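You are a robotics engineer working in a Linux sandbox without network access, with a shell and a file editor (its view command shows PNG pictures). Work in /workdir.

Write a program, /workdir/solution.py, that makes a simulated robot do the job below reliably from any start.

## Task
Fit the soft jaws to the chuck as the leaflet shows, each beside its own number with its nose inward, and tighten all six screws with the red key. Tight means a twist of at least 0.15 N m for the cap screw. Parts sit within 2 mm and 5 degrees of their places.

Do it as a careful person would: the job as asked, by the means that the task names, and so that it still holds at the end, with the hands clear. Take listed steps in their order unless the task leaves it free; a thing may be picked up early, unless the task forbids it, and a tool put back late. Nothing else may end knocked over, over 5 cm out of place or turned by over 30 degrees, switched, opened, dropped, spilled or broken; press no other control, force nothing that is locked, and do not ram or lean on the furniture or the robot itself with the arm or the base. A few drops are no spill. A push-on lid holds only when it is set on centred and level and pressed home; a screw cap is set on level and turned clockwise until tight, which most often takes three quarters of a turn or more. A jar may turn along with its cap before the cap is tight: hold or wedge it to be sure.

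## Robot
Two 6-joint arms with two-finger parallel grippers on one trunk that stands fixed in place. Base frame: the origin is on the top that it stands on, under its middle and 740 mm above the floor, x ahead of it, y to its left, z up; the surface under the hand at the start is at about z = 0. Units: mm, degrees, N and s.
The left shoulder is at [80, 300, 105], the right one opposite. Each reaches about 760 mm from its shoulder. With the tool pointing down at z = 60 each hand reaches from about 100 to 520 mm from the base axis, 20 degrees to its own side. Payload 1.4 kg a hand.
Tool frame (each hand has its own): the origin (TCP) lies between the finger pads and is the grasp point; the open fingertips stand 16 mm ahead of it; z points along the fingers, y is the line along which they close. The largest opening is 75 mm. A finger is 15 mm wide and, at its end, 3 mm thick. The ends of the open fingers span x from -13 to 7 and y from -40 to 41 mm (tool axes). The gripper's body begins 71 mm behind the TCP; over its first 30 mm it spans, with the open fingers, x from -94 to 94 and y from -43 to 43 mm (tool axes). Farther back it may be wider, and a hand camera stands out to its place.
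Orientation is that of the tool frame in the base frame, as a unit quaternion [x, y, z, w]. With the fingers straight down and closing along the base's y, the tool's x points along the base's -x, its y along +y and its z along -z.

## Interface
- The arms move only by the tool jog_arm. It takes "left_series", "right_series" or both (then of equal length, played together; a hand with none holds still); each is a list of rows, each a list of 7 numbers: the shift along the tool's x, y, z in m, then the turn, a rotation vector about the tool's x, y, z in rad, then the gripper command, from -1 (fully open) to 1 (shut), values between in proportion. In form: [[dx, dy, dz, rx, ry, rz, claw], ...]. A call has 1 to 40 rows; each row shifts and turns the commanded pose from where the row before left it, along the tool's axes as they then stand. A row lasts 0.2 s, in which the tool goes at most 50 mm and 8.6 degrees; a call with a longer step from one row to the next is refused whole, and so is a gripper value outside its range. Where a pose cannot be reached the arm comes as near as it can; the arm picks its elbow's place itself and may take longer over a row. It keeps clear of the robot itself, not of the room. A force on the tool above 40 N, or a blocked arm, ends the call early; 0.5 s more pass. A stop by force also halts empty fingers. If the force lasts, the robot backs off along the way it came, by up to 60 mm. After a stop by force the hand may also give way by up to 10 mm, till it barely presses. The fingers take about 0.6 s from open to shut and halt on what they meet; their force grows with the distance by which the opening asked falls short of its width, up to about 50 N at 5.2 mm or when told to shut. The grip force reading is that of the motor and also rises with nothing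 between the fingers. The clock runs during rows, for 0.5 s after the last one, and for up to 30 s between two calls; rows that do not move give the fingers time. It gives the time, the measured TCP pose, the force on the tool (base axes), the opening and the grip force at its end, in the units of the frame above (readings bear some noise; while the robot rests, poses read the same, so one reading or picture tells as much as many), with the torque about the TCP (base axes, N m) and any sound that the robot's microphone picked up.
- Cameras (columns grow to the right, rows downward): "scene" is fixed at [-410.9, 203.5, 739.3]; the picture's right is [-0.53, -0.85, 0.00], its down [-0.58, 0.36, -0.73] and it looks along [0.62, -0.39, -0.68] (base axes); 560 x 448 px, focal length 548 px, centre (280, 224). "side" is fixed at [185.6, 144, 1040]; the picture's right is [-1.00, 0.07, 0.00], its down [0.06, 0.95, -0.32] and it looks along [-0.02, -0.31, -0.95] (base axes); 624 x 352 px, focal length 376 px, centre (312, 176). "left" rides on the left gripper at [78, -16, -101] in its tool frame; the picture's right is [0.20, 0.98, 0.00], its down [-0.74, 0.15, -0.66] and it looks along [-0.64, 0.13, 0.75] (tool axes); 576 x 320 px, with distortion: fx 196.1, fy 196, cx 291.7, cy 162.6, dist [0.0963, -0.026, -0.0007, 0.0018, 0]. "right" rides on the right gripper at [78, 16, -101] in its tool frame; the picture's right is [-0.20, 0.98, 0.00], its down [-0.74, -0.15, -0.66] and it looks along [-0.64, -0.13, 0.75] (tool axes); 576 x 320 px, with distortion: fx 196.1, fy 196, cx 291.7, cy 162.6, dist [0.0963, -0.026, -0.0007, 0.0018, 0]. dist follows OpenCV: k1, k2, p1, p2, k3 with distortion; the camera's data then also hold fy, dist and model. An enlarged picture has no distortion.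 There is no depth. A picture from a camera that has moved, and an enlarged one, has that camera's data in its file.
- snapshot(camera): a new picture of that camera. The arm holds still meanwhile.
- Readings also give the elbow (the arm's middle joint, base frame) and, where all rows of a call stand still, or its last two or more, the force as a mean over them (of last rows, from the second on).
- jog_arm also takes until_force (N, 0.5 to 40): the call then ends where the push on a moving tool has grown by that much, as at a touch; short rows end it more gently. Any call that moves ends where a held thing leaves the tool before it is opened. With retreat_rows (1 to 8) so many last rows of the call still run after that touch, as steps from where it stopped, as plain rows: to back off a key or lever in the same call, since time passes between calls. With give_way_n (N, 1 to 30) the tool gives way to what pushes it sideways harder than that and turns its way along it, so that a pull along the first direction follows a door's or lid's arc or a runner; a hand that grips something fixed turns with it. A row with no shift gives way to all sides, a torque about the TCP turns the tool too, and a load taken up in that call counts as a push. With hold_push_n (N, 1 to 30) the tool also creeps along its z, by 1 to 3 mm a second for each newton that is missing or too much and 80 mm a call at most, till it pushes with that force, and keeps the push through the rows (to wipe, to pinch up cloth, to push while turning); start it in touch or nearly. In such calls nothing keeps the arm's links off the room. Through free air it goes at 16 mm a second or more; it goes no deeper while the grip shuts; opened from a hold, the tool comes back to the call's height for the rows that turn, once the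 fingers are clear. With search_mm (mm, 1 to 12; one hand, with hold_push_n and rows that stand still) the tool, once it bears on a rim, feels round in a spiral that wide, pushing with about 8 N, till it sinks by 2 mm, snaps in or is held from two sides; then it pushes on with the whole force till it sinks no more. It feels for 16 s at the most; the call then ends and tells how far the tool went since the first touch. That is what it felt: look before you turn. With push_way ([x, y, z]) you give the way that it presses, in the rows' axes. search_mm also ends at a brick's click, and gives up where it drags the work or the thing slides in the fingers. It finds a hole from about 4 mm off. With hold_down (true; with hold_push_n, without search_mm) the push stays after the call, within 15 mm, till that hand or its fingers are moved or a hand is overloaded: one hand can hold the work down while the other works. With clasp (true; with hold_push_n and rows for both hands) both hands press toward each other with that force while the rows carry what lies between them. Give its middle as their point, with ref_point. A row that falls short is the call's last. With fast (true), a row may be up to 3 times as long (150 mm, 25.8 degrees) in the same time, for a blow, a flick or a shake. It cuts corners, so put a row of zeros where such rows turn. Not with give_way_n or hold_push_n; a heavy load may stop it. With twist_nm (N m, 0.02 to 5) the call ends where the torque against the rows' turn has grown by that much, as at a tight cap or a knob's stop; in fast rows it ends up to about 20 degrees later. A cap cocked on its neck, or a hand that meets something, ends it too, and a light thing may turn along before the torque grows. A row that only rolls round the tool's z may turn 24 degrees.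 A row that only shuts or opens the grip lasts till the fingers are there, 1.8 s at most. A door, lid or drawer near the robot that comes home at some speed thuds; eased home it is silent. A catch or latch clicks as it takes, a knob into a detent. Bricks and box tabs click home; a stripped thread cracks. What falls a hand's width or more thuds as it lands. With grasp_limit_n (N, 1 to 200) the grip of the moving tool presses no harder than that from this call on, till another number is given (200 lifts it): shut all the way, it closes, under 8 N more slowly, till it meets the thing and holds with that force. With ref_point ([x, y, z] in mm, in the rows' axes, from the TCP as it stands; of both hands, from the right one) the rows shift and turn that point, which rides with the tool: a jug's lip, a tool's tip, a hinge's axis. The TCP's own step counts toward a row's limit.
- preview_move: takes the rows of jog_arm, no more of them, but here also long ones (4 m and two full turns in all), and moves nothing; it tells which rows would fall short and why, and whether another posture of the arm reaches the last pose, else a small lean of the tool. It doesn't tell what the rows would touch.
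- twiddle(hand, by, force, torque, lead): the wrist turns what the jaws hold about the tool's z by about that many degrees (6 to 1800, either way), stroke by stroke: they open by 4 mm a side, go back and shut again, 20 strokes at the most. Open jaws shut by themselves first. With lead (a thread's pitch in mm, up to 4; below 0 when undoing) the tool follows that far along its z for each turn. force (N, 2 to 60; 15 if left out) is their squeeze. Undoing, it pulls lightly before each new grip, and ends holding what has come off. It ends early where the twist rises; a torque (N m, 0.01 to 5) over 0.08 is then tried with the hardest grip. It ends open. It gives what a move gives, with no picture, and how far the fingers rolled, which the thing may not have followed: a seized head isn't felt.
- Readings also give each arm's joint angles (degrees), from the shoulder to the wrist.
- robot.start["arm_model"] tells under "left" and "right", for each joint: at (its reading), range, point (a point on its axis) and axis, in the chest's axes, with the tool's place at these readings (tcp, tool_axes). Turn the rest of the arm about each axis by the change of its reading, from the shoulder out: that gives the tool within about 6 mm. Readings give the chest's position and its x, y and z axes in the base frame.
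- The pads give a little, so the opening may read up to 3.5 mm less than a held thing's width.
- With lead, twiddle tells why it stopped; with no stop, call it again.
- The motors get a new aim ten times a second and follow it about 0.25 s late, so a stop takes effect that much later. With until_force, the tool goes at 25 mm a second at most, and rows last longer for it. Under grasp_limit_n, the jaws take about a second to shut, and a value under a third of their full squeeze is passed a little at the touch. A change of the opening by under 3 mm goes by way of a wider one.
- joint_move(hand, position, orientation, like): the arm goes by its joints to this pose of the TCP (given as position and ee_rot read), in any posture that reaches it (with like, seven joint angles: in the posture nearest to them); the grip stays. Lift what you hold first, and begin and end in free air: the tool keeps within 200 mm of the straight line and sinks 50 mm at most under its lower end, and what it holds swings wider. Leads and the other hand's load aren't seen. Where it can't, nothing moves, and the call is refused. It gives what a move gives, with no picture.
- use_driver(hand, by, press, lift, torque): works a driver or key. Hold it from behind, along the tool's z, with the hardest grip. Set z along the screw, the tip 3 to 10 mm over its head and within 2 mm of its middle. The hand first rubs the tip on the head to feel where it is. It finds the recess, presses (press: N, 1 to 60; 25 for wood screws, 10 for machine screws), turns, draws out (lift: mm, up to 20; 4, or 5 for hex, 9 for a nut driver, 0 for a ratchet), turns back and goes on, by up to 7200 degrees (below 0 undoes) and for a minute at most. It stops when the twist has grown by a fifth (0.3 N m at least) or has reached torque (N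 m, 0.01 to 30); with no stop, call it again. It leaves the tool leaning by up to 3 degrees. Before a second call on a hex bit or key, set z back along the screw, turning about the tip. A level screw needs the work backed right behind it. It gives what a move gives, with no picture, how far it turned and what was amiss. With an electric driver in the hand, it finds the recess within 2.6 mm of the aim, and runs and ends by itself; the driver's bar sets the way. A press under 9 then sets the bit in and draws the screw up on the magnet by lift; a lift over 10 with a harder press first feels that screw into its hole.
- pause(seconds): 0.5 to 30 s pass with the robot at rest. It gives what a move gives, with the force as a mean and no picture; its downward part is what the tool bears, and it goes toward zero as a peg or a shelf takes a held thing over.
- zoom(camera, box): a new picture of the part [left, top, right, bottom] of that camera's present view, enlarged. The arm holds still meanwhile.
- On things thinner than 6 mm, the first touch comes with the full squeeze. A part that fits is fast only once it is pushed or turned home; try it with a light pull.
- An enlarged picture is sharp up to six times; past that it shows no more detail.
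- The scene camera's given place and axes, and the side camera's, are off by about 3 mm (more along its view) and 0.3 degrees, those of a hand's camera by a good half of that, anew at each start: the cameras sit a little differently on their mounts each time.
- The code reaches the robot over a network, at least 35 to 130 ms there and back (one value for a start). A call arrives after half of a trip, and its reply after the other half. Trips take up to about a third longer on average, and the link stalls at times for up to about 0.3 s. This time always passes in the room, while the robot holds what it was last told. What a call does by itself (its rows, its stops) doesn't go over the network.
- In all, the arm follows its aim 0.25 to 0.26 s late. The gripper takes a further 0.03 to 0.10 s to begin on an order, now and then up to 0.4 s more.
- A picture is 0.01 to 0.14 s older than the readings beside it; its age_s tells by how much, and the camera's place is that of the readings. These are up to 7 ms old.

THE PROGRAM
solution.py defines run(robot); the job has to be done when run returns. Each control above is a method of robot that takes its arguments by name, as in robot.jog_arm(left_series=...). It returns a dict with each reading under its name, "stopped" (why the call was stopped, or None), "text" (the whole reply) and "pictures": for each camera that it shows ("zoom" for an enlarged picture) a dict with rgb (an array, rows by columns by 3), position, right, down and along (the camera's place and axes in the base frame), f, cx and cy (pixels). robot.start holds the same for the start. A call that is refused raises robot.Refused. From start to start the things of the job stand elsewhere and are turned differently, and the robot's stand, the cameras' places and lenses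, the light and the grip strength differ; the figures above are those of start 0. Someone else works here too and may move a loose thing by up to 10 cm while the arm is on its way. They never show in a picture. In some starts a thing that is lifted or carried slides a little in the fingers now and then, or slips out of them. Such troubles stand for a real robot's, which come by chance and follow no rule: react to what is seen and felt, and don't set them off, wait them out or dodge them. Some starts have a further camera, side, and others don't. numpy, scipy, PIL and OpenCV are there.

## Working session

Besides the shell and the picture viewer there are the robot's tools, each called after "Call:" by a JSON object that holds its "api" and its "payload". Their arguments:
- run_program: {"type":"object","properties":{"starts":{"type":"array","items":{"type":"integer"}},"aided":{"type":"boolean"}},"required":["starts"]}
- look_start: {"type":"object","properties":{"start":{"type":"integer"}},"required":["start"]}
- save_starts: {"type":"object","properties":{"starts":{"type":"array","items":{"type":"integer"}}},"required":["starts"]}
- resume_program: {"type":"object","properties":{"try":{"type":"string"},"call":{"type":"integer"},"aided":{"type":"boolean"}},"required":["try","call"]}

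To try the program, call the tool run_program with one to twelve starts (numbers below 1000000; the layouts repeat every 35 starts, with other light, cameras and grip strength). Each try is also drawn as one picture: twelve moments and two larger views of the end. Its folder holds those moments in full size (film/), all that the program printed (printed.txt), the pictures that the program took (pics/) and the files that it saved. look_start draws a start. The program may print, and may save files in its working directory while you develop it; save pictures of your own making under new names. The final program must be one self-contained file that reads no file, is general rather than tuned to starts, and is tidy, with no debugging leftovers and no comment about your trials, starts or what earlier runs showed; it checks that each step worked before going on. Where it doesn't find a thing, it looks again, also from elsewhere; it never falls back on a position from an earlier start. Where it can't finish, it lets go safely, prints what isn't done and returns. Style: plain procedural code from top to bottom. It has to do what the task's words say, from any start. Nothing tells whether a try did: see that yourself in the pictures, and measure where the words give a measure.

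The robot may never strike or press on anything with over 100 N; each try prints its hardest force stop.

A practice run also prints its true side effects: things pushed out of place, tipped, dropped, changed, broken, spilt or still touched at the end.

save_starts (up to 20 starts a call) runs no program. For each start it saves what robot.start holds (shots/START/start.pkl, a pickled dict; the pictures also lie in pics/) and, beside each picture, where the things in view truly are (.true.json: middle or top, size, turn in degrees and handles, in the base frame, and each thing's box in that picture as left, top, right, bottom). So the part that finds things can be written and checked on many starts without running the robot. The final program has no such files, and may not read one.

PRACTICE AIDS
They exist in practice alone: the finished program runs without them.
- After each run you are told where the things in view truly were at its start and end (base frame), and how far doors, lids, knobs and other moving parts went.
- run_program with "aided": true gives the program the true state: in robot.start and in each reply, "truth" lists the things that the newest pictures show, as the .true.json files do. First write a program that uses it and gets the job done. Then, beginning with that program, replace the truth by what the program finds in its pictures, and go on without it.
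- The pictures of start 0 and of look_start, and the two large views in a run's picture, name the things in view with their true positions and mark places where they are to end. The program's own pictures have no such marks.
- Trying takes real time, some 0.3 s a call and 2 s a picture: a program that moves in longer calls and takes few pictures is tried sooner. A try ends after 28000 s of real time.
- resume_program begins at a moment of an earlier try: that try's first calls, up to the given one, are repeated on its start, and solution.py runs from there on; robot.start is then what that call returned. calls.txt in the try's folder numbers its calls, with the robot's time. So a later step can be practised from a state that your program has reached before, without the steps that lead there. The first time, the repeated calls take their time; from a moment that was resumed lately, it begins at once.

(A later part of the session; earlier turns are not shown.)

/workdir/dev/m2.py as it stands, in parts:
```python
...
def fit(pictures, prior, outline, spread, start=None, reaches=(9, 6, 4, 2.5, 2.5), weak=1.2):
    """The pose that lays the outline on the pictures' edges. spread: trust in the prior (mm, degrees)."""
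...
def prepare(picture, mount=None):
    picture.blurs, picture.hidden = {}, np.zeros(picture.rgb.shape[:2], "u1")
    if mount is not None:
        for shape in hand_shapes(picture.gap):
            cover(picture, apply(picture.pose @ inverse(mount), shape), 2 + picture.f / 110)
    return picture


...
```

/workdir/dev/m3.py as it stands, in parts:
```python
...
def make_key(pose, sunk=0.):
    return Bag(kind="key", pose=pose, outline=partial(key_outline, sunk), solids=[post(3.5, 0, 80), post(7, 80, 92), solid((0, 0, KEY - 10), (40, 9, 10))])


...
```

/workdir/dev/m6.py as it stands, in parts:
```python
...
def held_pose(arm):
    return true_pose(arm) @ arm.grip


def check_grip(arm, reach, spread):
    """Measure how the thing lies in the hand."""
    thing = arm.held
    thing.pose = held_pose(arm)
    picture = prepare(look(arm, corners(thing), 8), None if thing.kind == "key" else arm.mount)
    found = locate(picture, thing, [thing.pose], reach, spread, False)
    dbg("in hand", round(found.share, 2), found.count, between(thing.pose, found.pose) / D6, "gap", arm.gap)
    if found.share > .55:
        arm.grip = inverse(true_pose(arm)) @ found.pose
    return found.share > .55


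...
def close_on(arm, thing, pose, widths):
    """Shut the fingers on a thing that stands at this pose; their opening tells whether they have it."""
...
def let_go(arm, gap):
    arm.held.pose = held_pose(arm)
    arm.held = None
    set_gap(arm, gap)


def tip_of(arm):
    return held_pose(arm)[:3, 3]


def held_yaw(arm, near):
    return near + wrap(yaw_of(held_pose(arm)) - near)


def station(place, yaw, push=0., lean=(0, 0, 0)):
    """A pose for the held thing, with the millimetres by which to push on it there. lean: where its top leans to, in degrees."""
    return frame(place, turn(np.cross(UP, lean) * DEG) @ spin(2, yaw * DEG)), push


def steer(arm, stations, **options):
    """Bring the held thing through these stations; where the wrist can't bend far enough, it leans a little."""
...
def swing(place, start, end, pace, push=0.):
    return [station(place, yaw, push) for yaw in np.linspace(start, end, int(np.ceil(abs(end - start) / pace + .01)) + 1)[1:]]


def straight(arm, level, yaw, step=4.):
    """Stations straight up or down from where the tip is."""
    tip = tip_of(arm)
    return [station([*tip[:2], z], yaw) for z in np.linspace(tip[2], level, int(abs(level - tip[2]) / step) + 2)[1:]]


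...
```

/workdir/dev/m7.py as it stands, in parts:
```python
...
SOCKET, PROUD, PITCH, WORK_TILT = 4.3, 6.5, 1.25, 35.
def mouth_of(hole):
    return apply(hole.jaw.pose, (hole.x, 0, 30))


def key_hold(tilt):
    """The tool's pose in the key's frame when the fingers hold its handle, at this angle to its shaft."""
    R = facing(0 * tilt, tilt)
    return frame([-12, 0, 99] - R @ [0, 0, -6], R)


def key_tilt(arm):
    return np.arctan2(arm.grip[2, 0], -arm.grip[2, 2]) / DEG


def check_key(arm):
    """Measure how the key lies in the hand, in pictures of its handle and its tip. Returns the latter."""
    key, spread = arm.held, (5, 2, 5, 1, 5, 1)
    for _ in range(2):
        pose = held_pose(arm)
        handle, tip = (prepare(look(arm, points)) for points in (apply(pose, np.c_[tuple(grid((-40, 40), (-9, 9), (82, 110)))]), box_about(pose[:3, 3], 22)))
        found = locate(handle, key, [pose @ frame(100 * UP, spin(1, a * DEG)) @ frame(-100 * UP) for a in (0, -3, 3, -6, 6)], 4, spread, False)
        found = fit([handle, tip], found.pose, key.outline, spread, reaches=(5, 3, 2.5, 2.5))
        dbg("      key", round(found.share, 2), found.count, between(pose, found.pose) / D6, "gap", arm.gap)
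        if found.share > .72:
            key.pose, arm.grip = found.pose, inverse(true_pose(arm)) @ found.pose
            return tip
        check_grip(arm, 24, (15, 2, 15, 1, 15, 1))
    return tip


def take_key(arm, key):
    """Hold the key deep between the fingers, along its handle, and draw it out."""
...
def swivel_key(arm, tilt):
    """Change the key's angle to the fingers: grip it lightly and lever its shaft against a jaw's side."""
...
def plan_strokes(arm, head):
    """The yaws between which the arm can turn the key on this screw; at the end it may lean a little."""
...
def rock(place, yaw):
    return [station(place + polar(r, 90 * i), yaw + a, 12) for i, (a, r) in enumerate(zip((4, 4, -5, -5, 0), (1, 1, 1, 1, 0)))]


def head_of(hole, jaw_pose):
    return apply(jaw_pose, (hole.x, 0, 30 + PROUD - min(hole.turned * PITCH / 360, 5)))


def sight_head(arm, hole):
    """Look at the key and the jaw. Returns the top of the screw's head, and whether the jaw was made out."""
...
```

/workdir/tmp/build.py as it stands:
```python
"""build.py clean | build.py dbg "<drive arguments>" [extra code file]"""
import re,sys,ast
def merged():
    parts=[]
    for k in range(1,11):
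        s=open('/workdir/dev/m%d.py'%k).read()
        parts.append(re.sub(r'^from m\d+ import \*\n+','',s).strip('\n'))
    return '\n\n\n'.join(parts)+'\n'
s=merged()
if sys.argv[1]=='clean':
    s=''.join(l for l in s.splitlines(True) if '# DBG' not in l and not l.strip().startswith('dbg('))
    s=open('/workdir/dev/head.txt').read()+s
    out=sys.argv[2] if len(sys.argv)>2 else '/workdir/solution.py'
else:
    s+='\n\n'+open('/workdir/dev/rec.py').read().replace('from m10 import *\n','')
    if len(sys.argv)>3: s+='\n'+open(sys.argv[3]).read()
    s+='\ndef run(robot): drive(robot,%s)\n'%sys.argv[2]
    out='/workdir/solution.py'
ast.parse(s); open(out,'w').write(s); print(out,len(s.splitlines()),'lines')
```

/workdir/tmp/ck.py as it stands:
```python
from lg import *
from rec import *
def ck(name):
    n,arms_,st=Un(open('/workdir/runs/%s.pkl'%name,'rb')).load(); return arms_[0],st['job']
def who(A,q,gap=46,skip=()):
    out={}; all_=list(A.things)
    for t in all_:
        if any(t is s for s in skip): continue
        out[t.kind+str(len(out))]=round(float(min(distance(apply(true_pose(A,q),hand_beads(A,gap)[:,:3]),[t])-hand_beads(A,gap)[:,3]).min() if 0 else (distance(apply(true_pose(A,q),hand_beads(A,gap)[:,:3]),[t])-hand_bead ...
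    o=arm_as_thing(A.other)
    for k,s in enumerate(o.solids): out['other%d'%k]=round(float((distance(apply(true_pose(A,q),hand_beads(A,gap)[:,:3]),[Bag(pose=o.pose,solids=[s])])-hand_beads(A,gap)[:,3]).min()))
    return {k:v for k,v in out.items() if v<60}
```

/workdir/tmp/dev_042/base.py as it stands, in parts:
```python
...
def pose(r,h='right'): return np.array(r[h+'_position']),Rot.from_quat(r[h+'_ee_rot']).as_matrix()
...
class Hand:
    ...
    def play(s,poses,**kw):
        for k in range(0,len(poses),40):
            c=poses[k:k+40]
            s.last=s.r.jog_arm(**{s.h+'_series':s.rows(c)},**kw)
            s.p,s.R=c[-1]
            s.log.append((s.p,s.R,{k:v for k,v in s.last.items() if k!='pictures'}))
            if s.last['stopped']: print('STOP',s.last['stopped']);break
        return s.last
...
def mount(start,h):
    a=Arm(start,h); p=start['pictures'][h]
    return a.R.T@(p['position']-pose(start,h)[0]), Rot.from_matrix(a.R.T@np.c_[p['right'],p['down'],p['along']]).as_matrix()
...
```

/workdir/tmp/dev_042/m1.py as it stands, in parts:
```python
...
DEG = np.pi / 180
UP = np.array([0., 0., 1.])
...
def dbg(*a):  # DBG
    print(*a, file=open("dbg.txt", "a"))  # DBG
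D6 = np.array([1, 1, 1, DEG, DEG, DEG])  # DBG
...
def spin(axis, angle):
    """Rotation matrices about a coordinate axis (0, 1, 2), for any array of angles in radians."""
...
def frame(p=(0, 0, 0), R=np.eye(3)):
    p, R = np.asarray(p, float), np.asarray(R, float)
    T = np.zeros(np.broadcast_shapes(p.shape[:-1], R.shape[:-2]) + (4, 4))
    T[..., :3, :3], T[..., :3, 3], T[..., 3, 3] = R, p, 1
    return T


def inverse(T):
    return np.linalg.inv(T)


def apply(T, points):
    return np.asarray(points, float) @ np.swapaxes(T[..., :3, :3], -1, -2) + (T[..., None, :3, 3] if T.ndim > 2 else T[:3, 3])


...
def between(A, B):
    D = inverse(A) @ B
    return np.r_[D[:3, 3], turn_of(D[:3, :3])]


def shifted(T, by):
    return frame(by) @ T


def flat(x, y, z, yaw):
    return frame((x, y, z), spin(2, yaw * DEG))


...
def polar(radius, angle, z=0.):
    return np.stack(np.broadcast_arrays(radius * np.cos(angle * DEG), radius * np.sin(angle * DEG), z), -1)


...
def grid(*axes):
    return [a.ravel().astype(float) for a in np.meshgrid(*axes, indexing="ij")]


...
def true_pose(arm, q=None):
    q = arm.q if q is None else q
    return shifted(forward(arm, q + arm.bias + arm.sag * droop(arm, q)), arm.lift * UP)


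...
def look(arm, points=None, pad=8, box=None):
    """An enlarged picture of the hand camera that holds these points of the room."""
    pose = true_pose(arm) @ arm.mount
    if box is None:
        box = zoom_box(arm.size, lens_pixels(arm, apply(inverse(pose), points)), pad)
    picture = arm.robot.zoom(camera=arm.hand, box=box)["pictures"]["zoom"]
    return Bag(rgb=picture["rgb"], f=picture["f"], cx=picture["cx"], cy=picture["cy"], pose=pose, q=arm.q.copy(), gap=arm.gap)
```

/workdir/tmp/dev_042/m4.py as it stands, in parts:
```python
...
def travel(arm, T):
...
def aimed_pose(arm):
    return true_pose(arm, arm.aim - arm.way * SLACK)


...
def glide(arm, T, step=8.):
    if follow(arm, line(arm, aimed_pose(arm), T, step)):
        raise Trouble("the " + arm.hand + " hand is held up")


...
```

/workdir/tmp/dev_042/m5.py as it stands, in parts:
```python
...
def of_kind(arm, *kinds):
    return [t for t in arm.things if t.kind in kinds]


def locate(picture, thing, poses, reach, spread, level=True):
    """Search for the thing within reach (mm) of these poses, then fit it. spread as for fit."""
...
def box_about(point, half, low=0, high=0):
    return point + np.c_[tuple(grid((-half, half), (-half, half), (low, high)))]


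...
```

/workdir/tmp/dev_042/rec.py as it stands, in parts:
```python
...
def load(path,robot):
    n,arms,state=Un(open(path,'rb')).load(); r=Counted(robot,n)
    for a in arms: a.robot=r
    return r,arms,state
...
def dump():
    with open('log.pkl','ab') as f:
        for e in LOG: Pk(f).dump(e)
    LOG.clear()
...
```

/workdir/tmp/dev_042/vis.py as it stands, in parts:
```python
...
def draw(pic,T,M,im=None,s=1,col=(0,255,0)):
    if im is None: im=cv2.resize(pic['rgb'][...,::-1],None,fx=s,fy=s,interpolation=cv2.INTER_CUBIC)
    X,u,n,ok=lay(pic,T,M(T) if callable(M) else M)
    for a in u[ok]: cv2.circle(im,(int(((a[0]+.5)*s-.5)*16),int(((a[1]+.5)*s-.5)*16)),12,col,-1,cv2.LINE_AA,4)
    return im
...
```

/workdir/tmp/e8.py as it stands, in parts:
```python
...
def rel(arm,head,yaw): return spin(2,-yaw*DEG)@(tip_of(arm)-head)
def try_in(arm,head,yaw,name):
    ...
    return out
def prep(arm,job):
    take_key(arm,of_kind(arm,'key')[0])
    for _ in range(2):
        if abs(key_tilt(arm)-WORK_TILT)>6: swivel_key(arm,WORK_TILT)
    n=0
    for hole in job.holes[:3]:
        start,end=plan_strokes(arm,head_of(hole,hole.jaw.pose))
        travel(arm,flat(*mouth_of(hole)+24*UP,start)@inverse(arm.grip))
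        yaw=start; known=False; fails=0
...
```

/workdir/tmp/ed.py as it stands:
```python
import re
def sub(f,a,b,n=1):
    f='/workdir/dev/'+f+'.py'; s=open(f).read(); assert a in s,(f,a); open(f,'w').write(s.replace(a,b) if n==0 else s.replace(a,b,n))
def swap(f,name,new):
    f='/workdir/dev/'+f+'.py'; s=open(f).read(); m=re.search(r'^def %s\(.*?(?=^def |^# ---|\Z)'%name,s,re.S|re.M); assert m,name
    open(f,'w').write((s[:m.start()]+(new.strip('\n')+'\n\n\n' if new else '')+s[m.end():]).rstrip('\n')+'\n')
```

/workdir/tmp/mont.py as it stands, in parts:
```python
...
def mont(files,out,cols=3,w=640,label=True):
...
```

View /workdir/tmp/a.jpg

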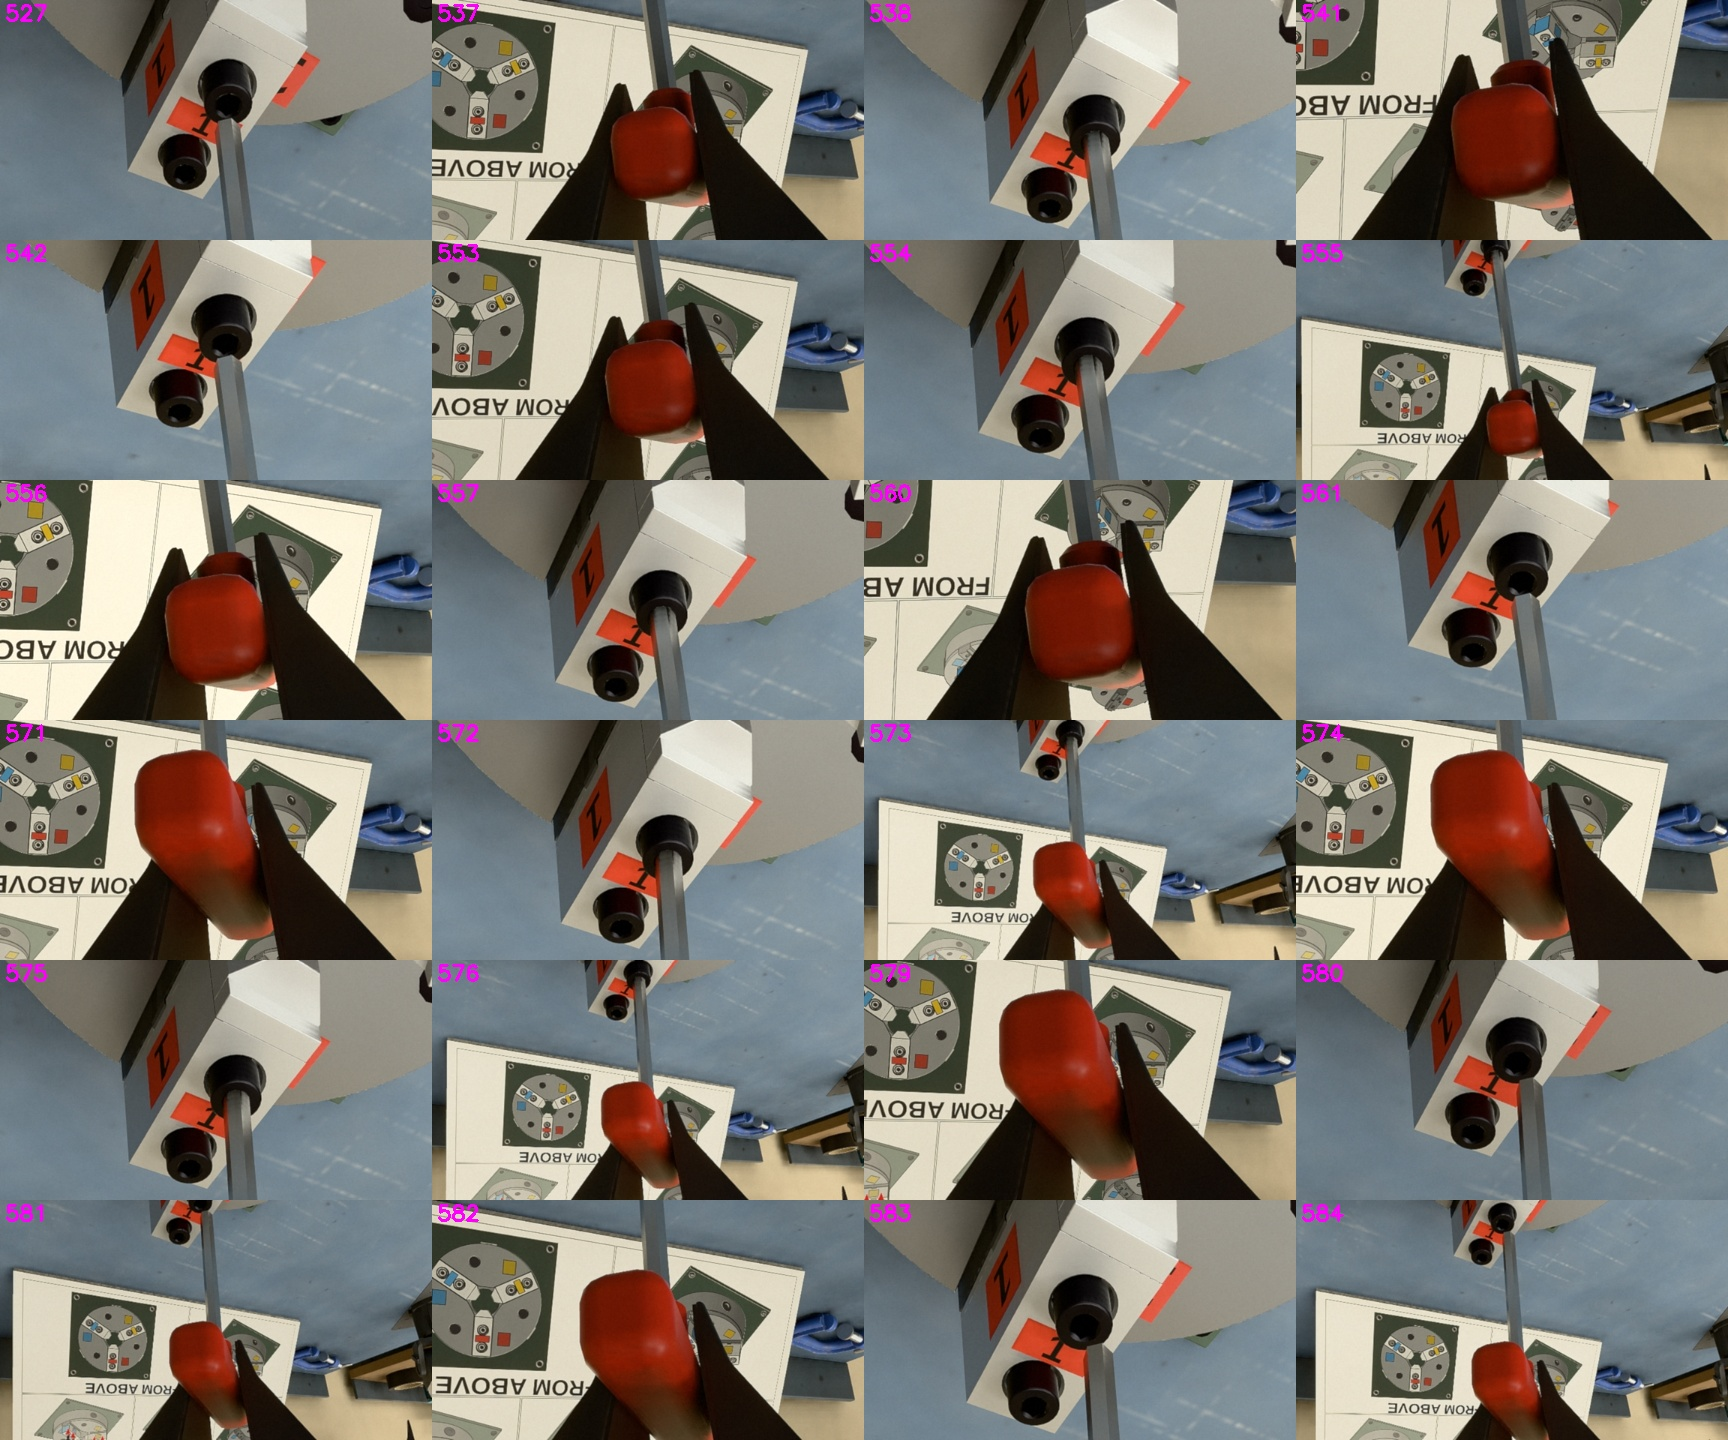

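```bash
cd /workdir; awk '/^#/{printf "\n%s %s %s %s", $1,$2,$3,$4} /^right_joint angles/{printf " %s", $0} /^right_finger_gap|^right_ft_force/{printf " %s", $0} /stopped|short|reach/{printf " !! %s", $0}' runs/047_start106/trace.txt | grep -v zoom | sed -n '/^#528/,/^#572/p' | sed 's/right_//g' | cut -c1-190
```

```text
(no output)
```

```bash
cd /workdir; cat > tmp/tr.py <<'EOF'
import sys,re
s=open('/workdir/runs/%s/trace.txt'%sys.argv[1]).read(); a,b=int(sys.argv[2]),int(sys.argv[3]); hand=sys.argv[4] if len(sys.argv)>4 else 'right'
for blk in re.split(r'^#',s,flags=re.M)[1:]:
    n=int(blk.split()[0])
    if a<=n<=b and ' zoom ' not in blk[:20]:
        g=lambda k:(re.search(r'^%s_%s: (.*)'%(hand,k),blk,re.M) or [0,''])[1]
        print(blk.split('\n')[0].replace('jog_arm ','').replace(hand+'_series','n'),g('position'),g('joint angles'),g('ft_force'),g('finger_gap'),*[l[:90] for l in blk.split('\n')[1:] if re.search('stopped|short|reach',l)])
EOF
python tmp/tr.py 047_start106 528 572; head -c 600 runs/047_start106/trace.txt
```

```text
534 {'n': 3} [379.8, -111.9, 203.5] [24.5, 13.8, 0.0, 71.7, 78.5, 63.8, -62.1] [0.0, -0.3, 0.6] 17.3
535 {'n': 20} [375.3, -128.7, 189.7] [19.0, 10.4, 0.0, 80.4, 74.7, 56.3, -64.9] [-2.1, -0.6, -2.1] 17.3
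536 {'n': 2} [371.4, -132.4, 189.0] [18.1, 6.3, 0.0, 86.0, 70.4, 55.1, -65.2] [0.8, 0.8, 0.2] 17.3
537 {'n': 2} [371.5, -132.3, 189.1] [18.1, 6.3, 0.0, 86.0, 70.4, 55.1, -65.5] [0.4, -0.1, -0.5] 28.1
538 {'n': 2} [372.2, -132.6, 181.8] [19.2, 10.4, 0.0, 81.7, 75.0, 57.5, -66.3] [-2.7, 0.7, -1.6] 28.1
539 {'n': 2} [373.0, -132.2, 179.9] [19.1, 10.9, 0.0, 81.5, 75.3, 57.2, -66.8] [1.4, 0.5, 0.4] 28.1
540 {'n': 2} [373.3, -132.7, 179.8] [19.0, 11.0, 0.0, 81.5, 75.3, 57.2, -66.8] [0.0, -0.3, -1.2] 0.0
541 {'n': 2} [373.2, -132.5, 179.8] [19.0, 10.9, 0.0, 81.5, 75.3, 57.2, -66.8] [-0.8, 0.4, 0.3] 27.9
542 {'n': 6} [372.7, -149.7, 218.9] [16.1, 12.8, 0.0, 69.9, 86.8, 56.3, -70.0] [-1.3, -0.8, -1.0] 27.9
#424 jog_arm {'right_series': 2}
time: 624.5
left_position: [20.0, 526.2, 195.6]
left_ee_rot: [0.761, -0.638, -0.09, -0.077]
left_ft_force: [-0.4, 0.4, -0.4]
left_mean force: [0.19, -0.08, -0.25]
left_moment: [0.01, -0.01, -0.01]
left_finger_gap: 75.0
left_grip_force: 0.1
left_joint angles: [-100.1, -9.9, 0.0, 96.5, 79.7, 89.9, -0.1]
left_elbow: [64.0, 275.0, 365.1]
right_position: [278.7, -132.2, 136.0]
right_ee_rot: [0.099, 0.984, -0.008, 0.15]
right_ft_force: [-0.2, 1.0, -0.2]
right_mean force: [0.22, 0.27, 0.29]
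right_moment: [0.0, 0.01, -0.03]
right_finger_gap: 44.5
right_grip_force: 0.0
```

```bash
cd /workdir; python tmp/tr.py 047_start106 474 522; grep -n "^#\(48[5-9]\|49[0-1]\|50[2-6]\|52[0-3]\) zoom" runs/047_start106/trace.txt
```

```text
474 {'n': 7} [372.2, -123.1, 190.9] [29.7, 1.4, 0.0, 90.8, 57.1, 90.3, -0.2] [0.4, -0.2, 0.4] 17.3
475 {'n': 12} [381.8, -128.0, 205.0] [20.5, 15.7, 0.0, 69.0, 83.3, 59.9, -65.6] [0.1, 0.2, 0.4] 17.3
478 {'n': 3} [379.8, -118.1, 202.4] [25.6, 19.2, 0.0, 63.5, 86.6, 68.1, -61.9] [-0.1, -1.3, -0.1] 17.3
479 {'n': 7} [380.6, -110.1, 196.1] [27.2, 21.1, 0.0, 62.3, 86.7, 69.5, -60.2] [-0.7, -1.7, -0.6] 17.3
480 {'n': 8} [381.5, -124.9, 193.4] [21.5, 15.1, 0.0, 72.3, 79.8, 61.6, -61.7] [1.5, 0.7, 0.0] 17.3
481 {'n': 6} [382.2, -126.8, 192.1] [20.7, 16.1, 0.0, 71.4, 81.6, 60.1, -65.6] [-0.8, -0.3, -0.4] 17.3
482 {'n': 2} [381.0, -126.7, 192.4] [20.6, 15.0, 0.0, 72.9, 80.4, 59.7, -65.9] [1.7, 0.3, -0.1] 17.3
483 {'n': 2} [380.4, -126.4, 192.3] [20.7, 15.0, 0.0, 72.9, 80.4, 59.7, -65.8] [0.0, -0.4, -0.3] 28.1
484 {'n': 2} [382.4, -122.7, 188.1] [20.1, 13.8, 0.0, 76.0, 77.0, 57.5, -65.4] [0.3, 0.0, -0.6] 28.1
485 {'n': 2} [380.4, -122.8, 186.6] [20.4, 13.1, 0.0, 77.2, 76.3, 57.9, -65.3] [1.0, 0.1, 0.8] 28.1
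486 {'n': 2} [380.3, -122.7, 186.6] [20.4, 13.2, 0.0, 77.2, 76.3, 57.8, -65.4] [0.7, 0.0, 0.3] 17.3
489 {'n': 10} [366.0, -125.0, 182.6] [30.8, -8.0, 0.0, 105.0, 43.6, 92.5, 1.2] [1.5, 0.0, -0.1] 17.3
490 {'n': 13} [380.6, -135.6, 196.6] [15.5, 10.5, 0.0, 79.9, 75.4, 51.3, -67.3] [0.6, -0.2, -0.2] 17.3
493 {'n': 3} [381.6, -125.3, 193.6] [20.7, 14.0, 0.0, 74.1, 78.6, 59.9, -63.7] [-0.4, 0.5, 0.0] 17.3
494 {'n': 7} [380.9, -112.9, 188.0] [24.0, 15.6, 0.0, 72.8, 77.9, 63.5, -59.7] [-2.7, -2.0, 1.0] 17.3
495 {'n': 8} [380.3, -128.5, 185.1] [17.8, 9.3, 0.0, 83.7, 70.2, 54.4, -61.5] [1.9, -0.4, 3.6] 17.3
496 {'n': 6} [382.0, -132.8, 184.5] [15.7, 11.0, 0.0, 82.2, 73.3, 50.8, -67.5] [-1.5, 1.3, -1.4] 17.3
497 {'n': 2} [381.2, -130.4, 185.1] [16.1, 10.7, 0.0, 82.4, 73.0, 50.7, -67.6] [0.5, -0.4, 0.2] 17.1
498 {'n': 2} [380.8, -129.5, 184.9] [16.4, 10.7, 0.0, 82.4, 72.9, 51.0, -67.4] [0.3, -0.8, -0.1] 28.1
499 {'n': 2} [380.6, -117.9, 189.8] [21.1, 13.6, 0.0, 76.0, 76.7, 57.9, -65.1] [-0.8, -0.5, 0.6] 28.1
500 {'n': 2} [381.5, -119.2, 185.1] [20.7, 14.4, 0.0, 75.9, 77.1, 57.6, -65.5] [-0.7, 0.2, 0.5] 28.1
501 {'n': 2} [381.8, -119.7, 185.3] [20.5, 14.7, 0.0, 75.6, 77.4, 57.4, -65.5] [-0.1, 0.0, -0.7] 17.3
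507 {'n': 9} [369.9, -123.6, 181.6] [29.8, -7.4, 0.0, 104.9, 42.8, 90.1, -1.0] [-0.4, -0.7, 0.5] 17.3
508 {'n': 13} [380.8, -131.8, 196.3] [15.9, 12.3, 0.0, 77.7, 77.9, 50.5, -69.9] [-0.9, 0.4, -0.9] 17.3
511 {'n': 3} [381.2, -124.0, 191.6] [19.2, 14.4, 0.0, 74.8, 78.9, 55.6, -66.9] [-0.4, -0.7, -1.6] 17.3
512 {'n': 7} [381.1, -117.6, 186.5] [20.9, 14.8, 0.0, 75.1, 77.6, 57.4, -65.0] [-0.8, -1.3, 1.5] 17.3
513 {'n': 8} [381.0, -126.7, 184.1] [17.4, 10.8, 0.0, 82.2, 72.2, 52.6, -64.6] [1.2, 0.6, 2.9] 17.1
514 {'n': 6} [382.1, -129.5, 183.5] [16.2, 12.6, 0.0, 80.3, 75.3, 50.4, -69.5] [-1.3, 1.0, -1.3] 17.1
515 {'n': 2} [381.7, -129.4, 184.0] [16.1, 12.1, 0.0, 81.0, 74.7, 50.1, -69.7] [0.6, 0.2, 0.5] 17.1
516 {'n': 2} [382.6, -129.1, 184.7] [16.1, 11.6, 0.0, 81.4, 74.0, 50.1, -69.7] [0.4, 0.9, -0.3] 28.1
517 {'n': 2} [381.1, -122.8, 189.8] [20.2, 13.4, 0.0, 76.2, 77.1, 57.4, -66.0] [1.1, -0.2, 0.7] 28.1
518 {'n': 2} [382.7, -122.3, 185.5] [20.2, 13.6, 0.0, 76.9, 76.2, 57.7, -65.8] [0.2, 0.2, 1.3] 28.1
519 {'n': 2} [382.6, -122.4, 184.6] [20.2, 13.9, 0.0, 76.8, 76.4, 57.7, -65.7] [1.0, -0.8, 0.7] 17.3
975:#487 zoom {'camera': 'right', 'box': [205, 104, 367, 194]}
977:#488 zoom {'camera': 'right', 'box': [207, 3, 344, 79]}
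1021:#491 zoom {'camera': 'right', 'box': [226, 119, 355, 191]}
1218:#502 zoom {'camera': 'right', 'box': [208, 107, 368, 196]}
1220:#503 zoom {'camera': 'right', 'box': [208, 6, 343, 81]}
1222:#504 zoom {'camera': 'right', 'box': [145, 36, 433, 196]}
1224:#505 zoom {'camera': 'right', 'box': [218, 113, 360, 192]}
1226:#506 zoom {'camera': 'right', 'box': [204, 1, 343, 78]}
1467:#520 zoom {'camera': 'right', 'box': [208, 107, 369, 196]}
1469:#521 zoom {'camera': 'right', 'box': [208, 4, 345, 80]}
1471:#522 zoom {'camera': 'right', 'box': [144, 35, 435, 196]}
1473:#523 zoom {'camera': 'right', 'box': [208, 107, 369, 196]}
```

```bash
cd /workdir/tmp; cat > k11.py <<'EOF'
from ck import *
import json,time
A,job=ck('042_start106/s16')
def pic(run,n):
    f='/workdir/runs/%s/pics/%03d_zoom'%(run,n); j=json.load(open(f+'.json'))
    return prepare(Bag(rgb=np.ascontiguousarray(cv2.imread(f+'.png')[...,::-1]),f=j['f'],cx=j['cx'],cy=j['cy'],pose=A.mount.copy(),gap=17.3))
if __name__=='__main__':
  ims=[]
  for n,tilt in ((474,55),(480,55),(483,55),(555,35),(573,35),(576,35),(581,35),(584,35)):
    p=pic('047_start106',n); g=inverse(key_hold(tilt)); key=make_key(g)
    t=time.time()
    x,a=grid(range(-18,19,6),range(-12,13,6))
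    poses=g@frame(np.c_[x,0*x,100+0*x],spin(1,a*DEG))@frame(-100*UP)
    f=locate(p,key,list(poses),18,(15,2,15,1,15,1),False)
    print(n,round(f.share,2),f.count,between(g@frame(100*UP),f.pose@frame(100*UP))/D6,round(time.time()-t,1))
    ims.append(draw(p,[(f.pose,key.outline)],gamma=.75))
  mont(ims,'/workdir/tmp/a.jpg',3,576)
EOF
python k11.py
```

```text
474 0.19 15 [ -4.14  12.52 -19.2   -1.34 -21.94  -0.31] 0.5
480 0.72 72 [ 4.71  0.35 -1.18 -0.56  2.14  0.22] 0.5
483 0.73 73 [ 4.49  0.36 -1.17 -0.58  2.08  0.17] 0.5
555 0.9 89 [ 9.81  0.07  0.71 -0.66  6.03 -0.27] 0.5
573 0.99 90 [-10.85   0.06   1.12   1.26  -6.7    1.56] 0.5
576 0.99 90 [-10.92   0.07   1.14   1.27  -6.65   1.51] 0.5
581 0.99 90 [-10.85   0.1    1.1    1.17  -6.75   1.49] 0.5
584 1.0 78 [-10.92   0.08   1.12   1.21  -6.72   1.34] 0.5
```

View /workdir/tmp/a.jpg

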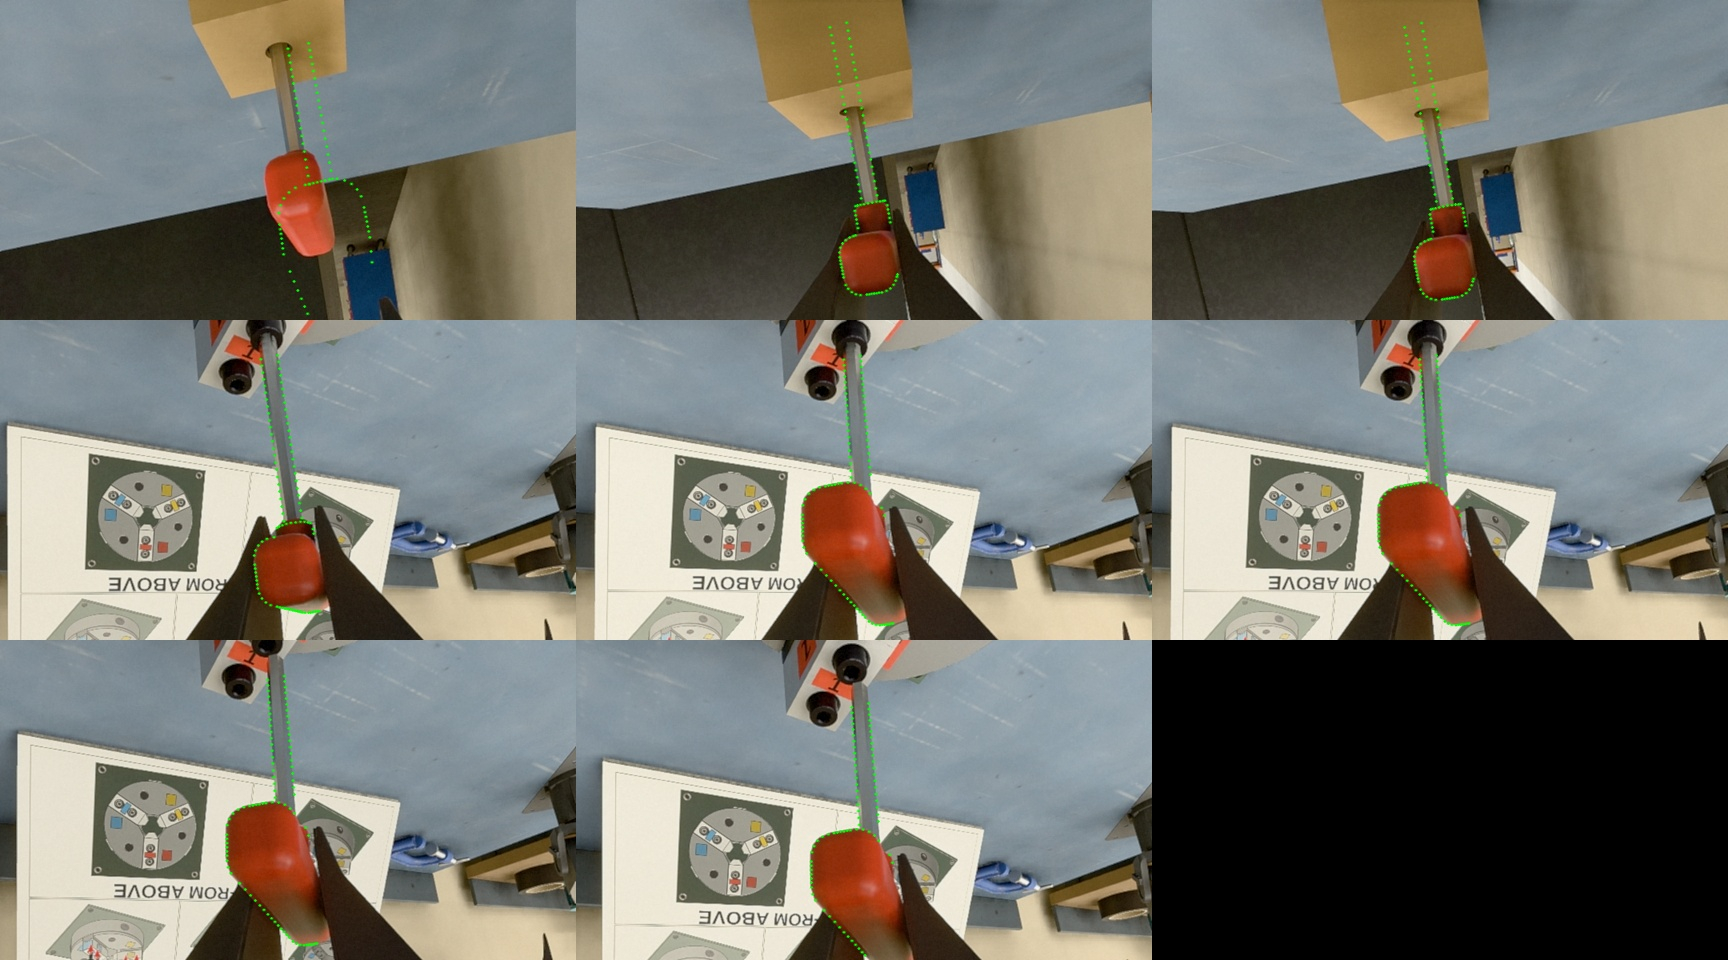

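```bash
cd /workdir/tmp; python - <<'EOF'
from ed import *
sub('m6','def check_grip(arm, reach, spread):','def check_grip(arm, reach, spread, slips=(np.eye(4),)):')
sub('m6','found = locate(picture, thing, [thing.pose], reach, spread, False)','found = locate(picture, thing, thing.pose @ slips, reach, spread, False)')
swap('m7','check_key','''
def key_slips(shifts, leans):
    """Ways in which the key's handle can shift and turn between the fingers."""
    x, lean = grid(shifts, leans)
    return frame(np.c_[x, 0 * x, 0 * x] + 100 * UP, spin(1, lean * DEG)) @ frame(-100 * UP)


def check_key(arm):
    """Measure how the key lies in the hand, in pictures of its handle and its tip. Returns the latter."""
    key, spread = arm.held, (5, 2, 5, 1, 5, 1)
    for again in (False, True):
        if again:
            check_grip(arm, 18, (15, 2, 15, 1, 15, 1), key_slips(range(-18, 19, 6), range(-12, 13, 6)))
        pose = held_pose(arm)
        handle, tip = (prepare(look(arm, points)) for points in (apply(pose, np.c_[tuple(grid((-40, 40), (-9, 9), (82, 110)))]), box_about(pose[:3, 3], 22)))
        found = locate(handle, key, pose @ key_slips(0, range(-6, 7, 3)), 4, spread, False)
        found = fit([handle, tip], found.pose, key.outline, spread, reaches=(5, 3, 2.5, 2.5))
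        dbg("      key", round(found.share, 2), found.count, between(pose, found.pose) / D6, "gap", arm.gap)
        if found.share > .78:
            key.pose, arm.grip = found.pose, inverse(true_pose(arm)) @ found.pose
            break
    return tip
''')
s=open('e8.py').read()
a=s.index('def prep')
s=s[:a]+'''
def crept_of(arm):
    h=np.array([0,0,100.]); return apply(key_hold(key_tilt(arm))@arm.grip,h)-h
def slide_test(arm,yaw,L,dz,tilt):
    tip=tip_of(arm); c=crept_of(arm); t0=key_tilt(arm)
    steer(arm,[station(tip,yaw,4)]*2)
    play(arm,[arm.aim]*3,grasp_limit_n=L); gf=arm.reading['right_grip_force']
    arm.grip=inverse(shifted(key_hold(tilt),[-c[0],-c[1],-dz])); out=[]
    for push in (4,8,12,18,24,32):
        steer(arm,[station(tip,yaw,push)]*3); out.append(rel(arm,tip,yaw))
        if out[-1][2]<1: break
    steer(arm,[station(tip,yaw,2)]*2)
    play(arm,[arm.aim]*3,grasp_limit_n=200)
    arm.grip=inverse(true_pose(arm))@frame(tip,held_pose(arm)[:3,:3])
    check_key(arm)
    dbg('SLIDE',L,gf,'from',c,round(t0,1),'want',dz,tilt,'got',crept_of(arm),round(key_tilt(arm),1),*out)
def prep(arm,job):
  try:
    take_key(arm,of_kind(arm,'key')[0])
    for _ in range(2):
        if abs(key_tilt(arm)-WORK_TILT)>6: swivel_key(arm,WORK_TILT)
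    n=0; m=0
    for hole in job.holes[:3]:
        start,end=plan_strokes(arm,head_of(hole,hole.jaw.pose))
        start-=15
        travel(arm,flat(*mouth_of(hole)+24*UP,start)@inverse(arm.grip))
        yaw=start; known=False; fails=0
        for t in range(18):
            now,above=held_yaw(arm,yaw),head_of(hole,hole.jaw.pose)+6*UP
            steer(arm,straight(arm,above[2],now)+swing(above,now,yaw,8)+[station(above,yaw)])
            head=sight_head(arm,hole)[0]
            name=['V1','V2','V4'][n%3] if known else 'V1'; n+=known
            out=try_in(arm,head,yaw,name); isin=out[-1][2]<-2.8
            dbg('TRY',name,'known' if known else 'blind',fails,'IN' if isin else '--',round(yaw-start),*out)
            cur=yaw
            if not isin and (not known or fails>0):
                for turned in (33,66):
                    steer(arm,[station(head+polar(5,90*i),cur-5.5*i,9) for i in range(7)]); cur-=33
                    steer(arm,rock(head,cur)); r=rel(arm,head,yaw); isin=r[2]<-2.8
                    dbg('   turn',turned,'IN' if isin else '--',r)
                    if isin: break
                known=False; yaw=start
            if isin:
                if t%4==1 and m<6:
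                    slide_test(arm,held_yaw(arm,cur),(1,2,4)[m%3],(-3,0,3,3,3,3)[m] if crept_of(arm)[2]<-4 else crept_of(arm)[2]+4,(35,39,35,31,35,35)[m]); m+=1
                    if crept_of(arm)[2]>2:
                        key=arm.held; pose=flat(*tip_of(arm),held_yaw(arm,cur)); steer(arm,[station(tip_of(arm),held_yaw(arm,cur))]*2); let_go(arm,24)
                        glide(arm,shifted(aimed_pose(arm),12*UP),4); close_on(arm,key,pose,(14,21)); check_key(arm); dbg('RAISED',crept_of(arm),key_tilt(arm))
                first=held_yaw(arm,cur); goal=(start-60 if t%2 else start-100) if first>start-55 else start-100
                steer(arm,swing(tip_of(arm),first,goal,7.5,12)); last=held_yaw(arm,cur); hole.turned+=first-last
                yaw=last+60; known=True; fails=0
                if hole.turned>1050: break
            else: fails+=1
        steer(arm,straight(arm,mouth_of(hole)[2]+20,held_yaw(arm,yaw)))
        dump()
  except Trouble as t: dbg('TROUBLE',t); dump()
'''
open('e8.py','w').write(s)
EOF
python build.py dbg "resume='042_start106/s16',steps=0,prep=prep" e8.py
```

```text
/workdir/solution.py 2254 lines
```

Call:
{"api": "resume_program", "payload": {"try": "042_start106", "call": 423}}

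```text
start 106: the program ran to its end; ended at 1479 s after 581 calls; force stops 0; side effects: ch key is still touched; picture: runs/048_start106/film.png
truly, at the start (base frame, mm): soft jaw middle [199.0, -69.0, 15.0], turned 177.0 degrees; soft jaw middle [184.0, 120.0, 15.0], turned 107.0 degrees; soft jaw middle [295.0, 20.0, 15.0], turned 133.0 degrees; cap screw middle [439.0, -322.0, 16.0], turned -16.0 degrees; cap screw middle [370.0, -396.0, 18.0], turned -167.0 degrees; cap screw middle [433.0, -461.0, 18.0], turned 34.0 degrees; cap screw middle [426.0, -242.0, 18.0], turned -93.0 degrees; cap screw middle [520.0, -286.0, 24.0], turned 45.0 degrees; cap screw middle [646.0, -213.0, 18.0], turned -124.0 degrees; chuck leaflet middle [512.0, 200.0, 133.0], turned -40.0 degrees; t-handle hex key middle [651.0, -368.0, 65.0], turned -45.0 degrees; g clamp middle [233.0, 488.0, 13.0], turned -60.0 degrees
truly, at the end (base frame, mm): soft jaw middle [383.0, -112.0, 77.0], turned 45.0 degrees; soft jaw middle [305.0, -133.0, 77.0], turned 165.0 degrees; soft jaw middle [362.0, -190.0, 77.0], turned -75.0 degrees; cap screw middle [284.0, -127.0, 81.0], turned -110.0 degrees; cap screw middle [368.0, -211.0, 79.0], turned 125.0 degrees; cap screw middle [380.0, -115.0, 78.0], turned -102.0 degrees; cap screw middle [361.0, -186.0, 81.0], turned -21.0 degrees; cap screw middle [398.0, -97.0, 78.0], turned 156.0 degrees; cap screw middle [309.0, -134.0, 81.0], turned -143.0 degrees; t-handle hex key middle [367.0, -210.0, 170.0], turned -1.0 degrees; g clamp middle [233.0, 488.0, 13.0], turned -60.0 degrees; duct tape middle [-85.0, 820.0, 24.0], turned -45.0 degrees
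Not done: 0 jaws aren't fitted, 0 screws aren't in and 6 aren't tight.
```

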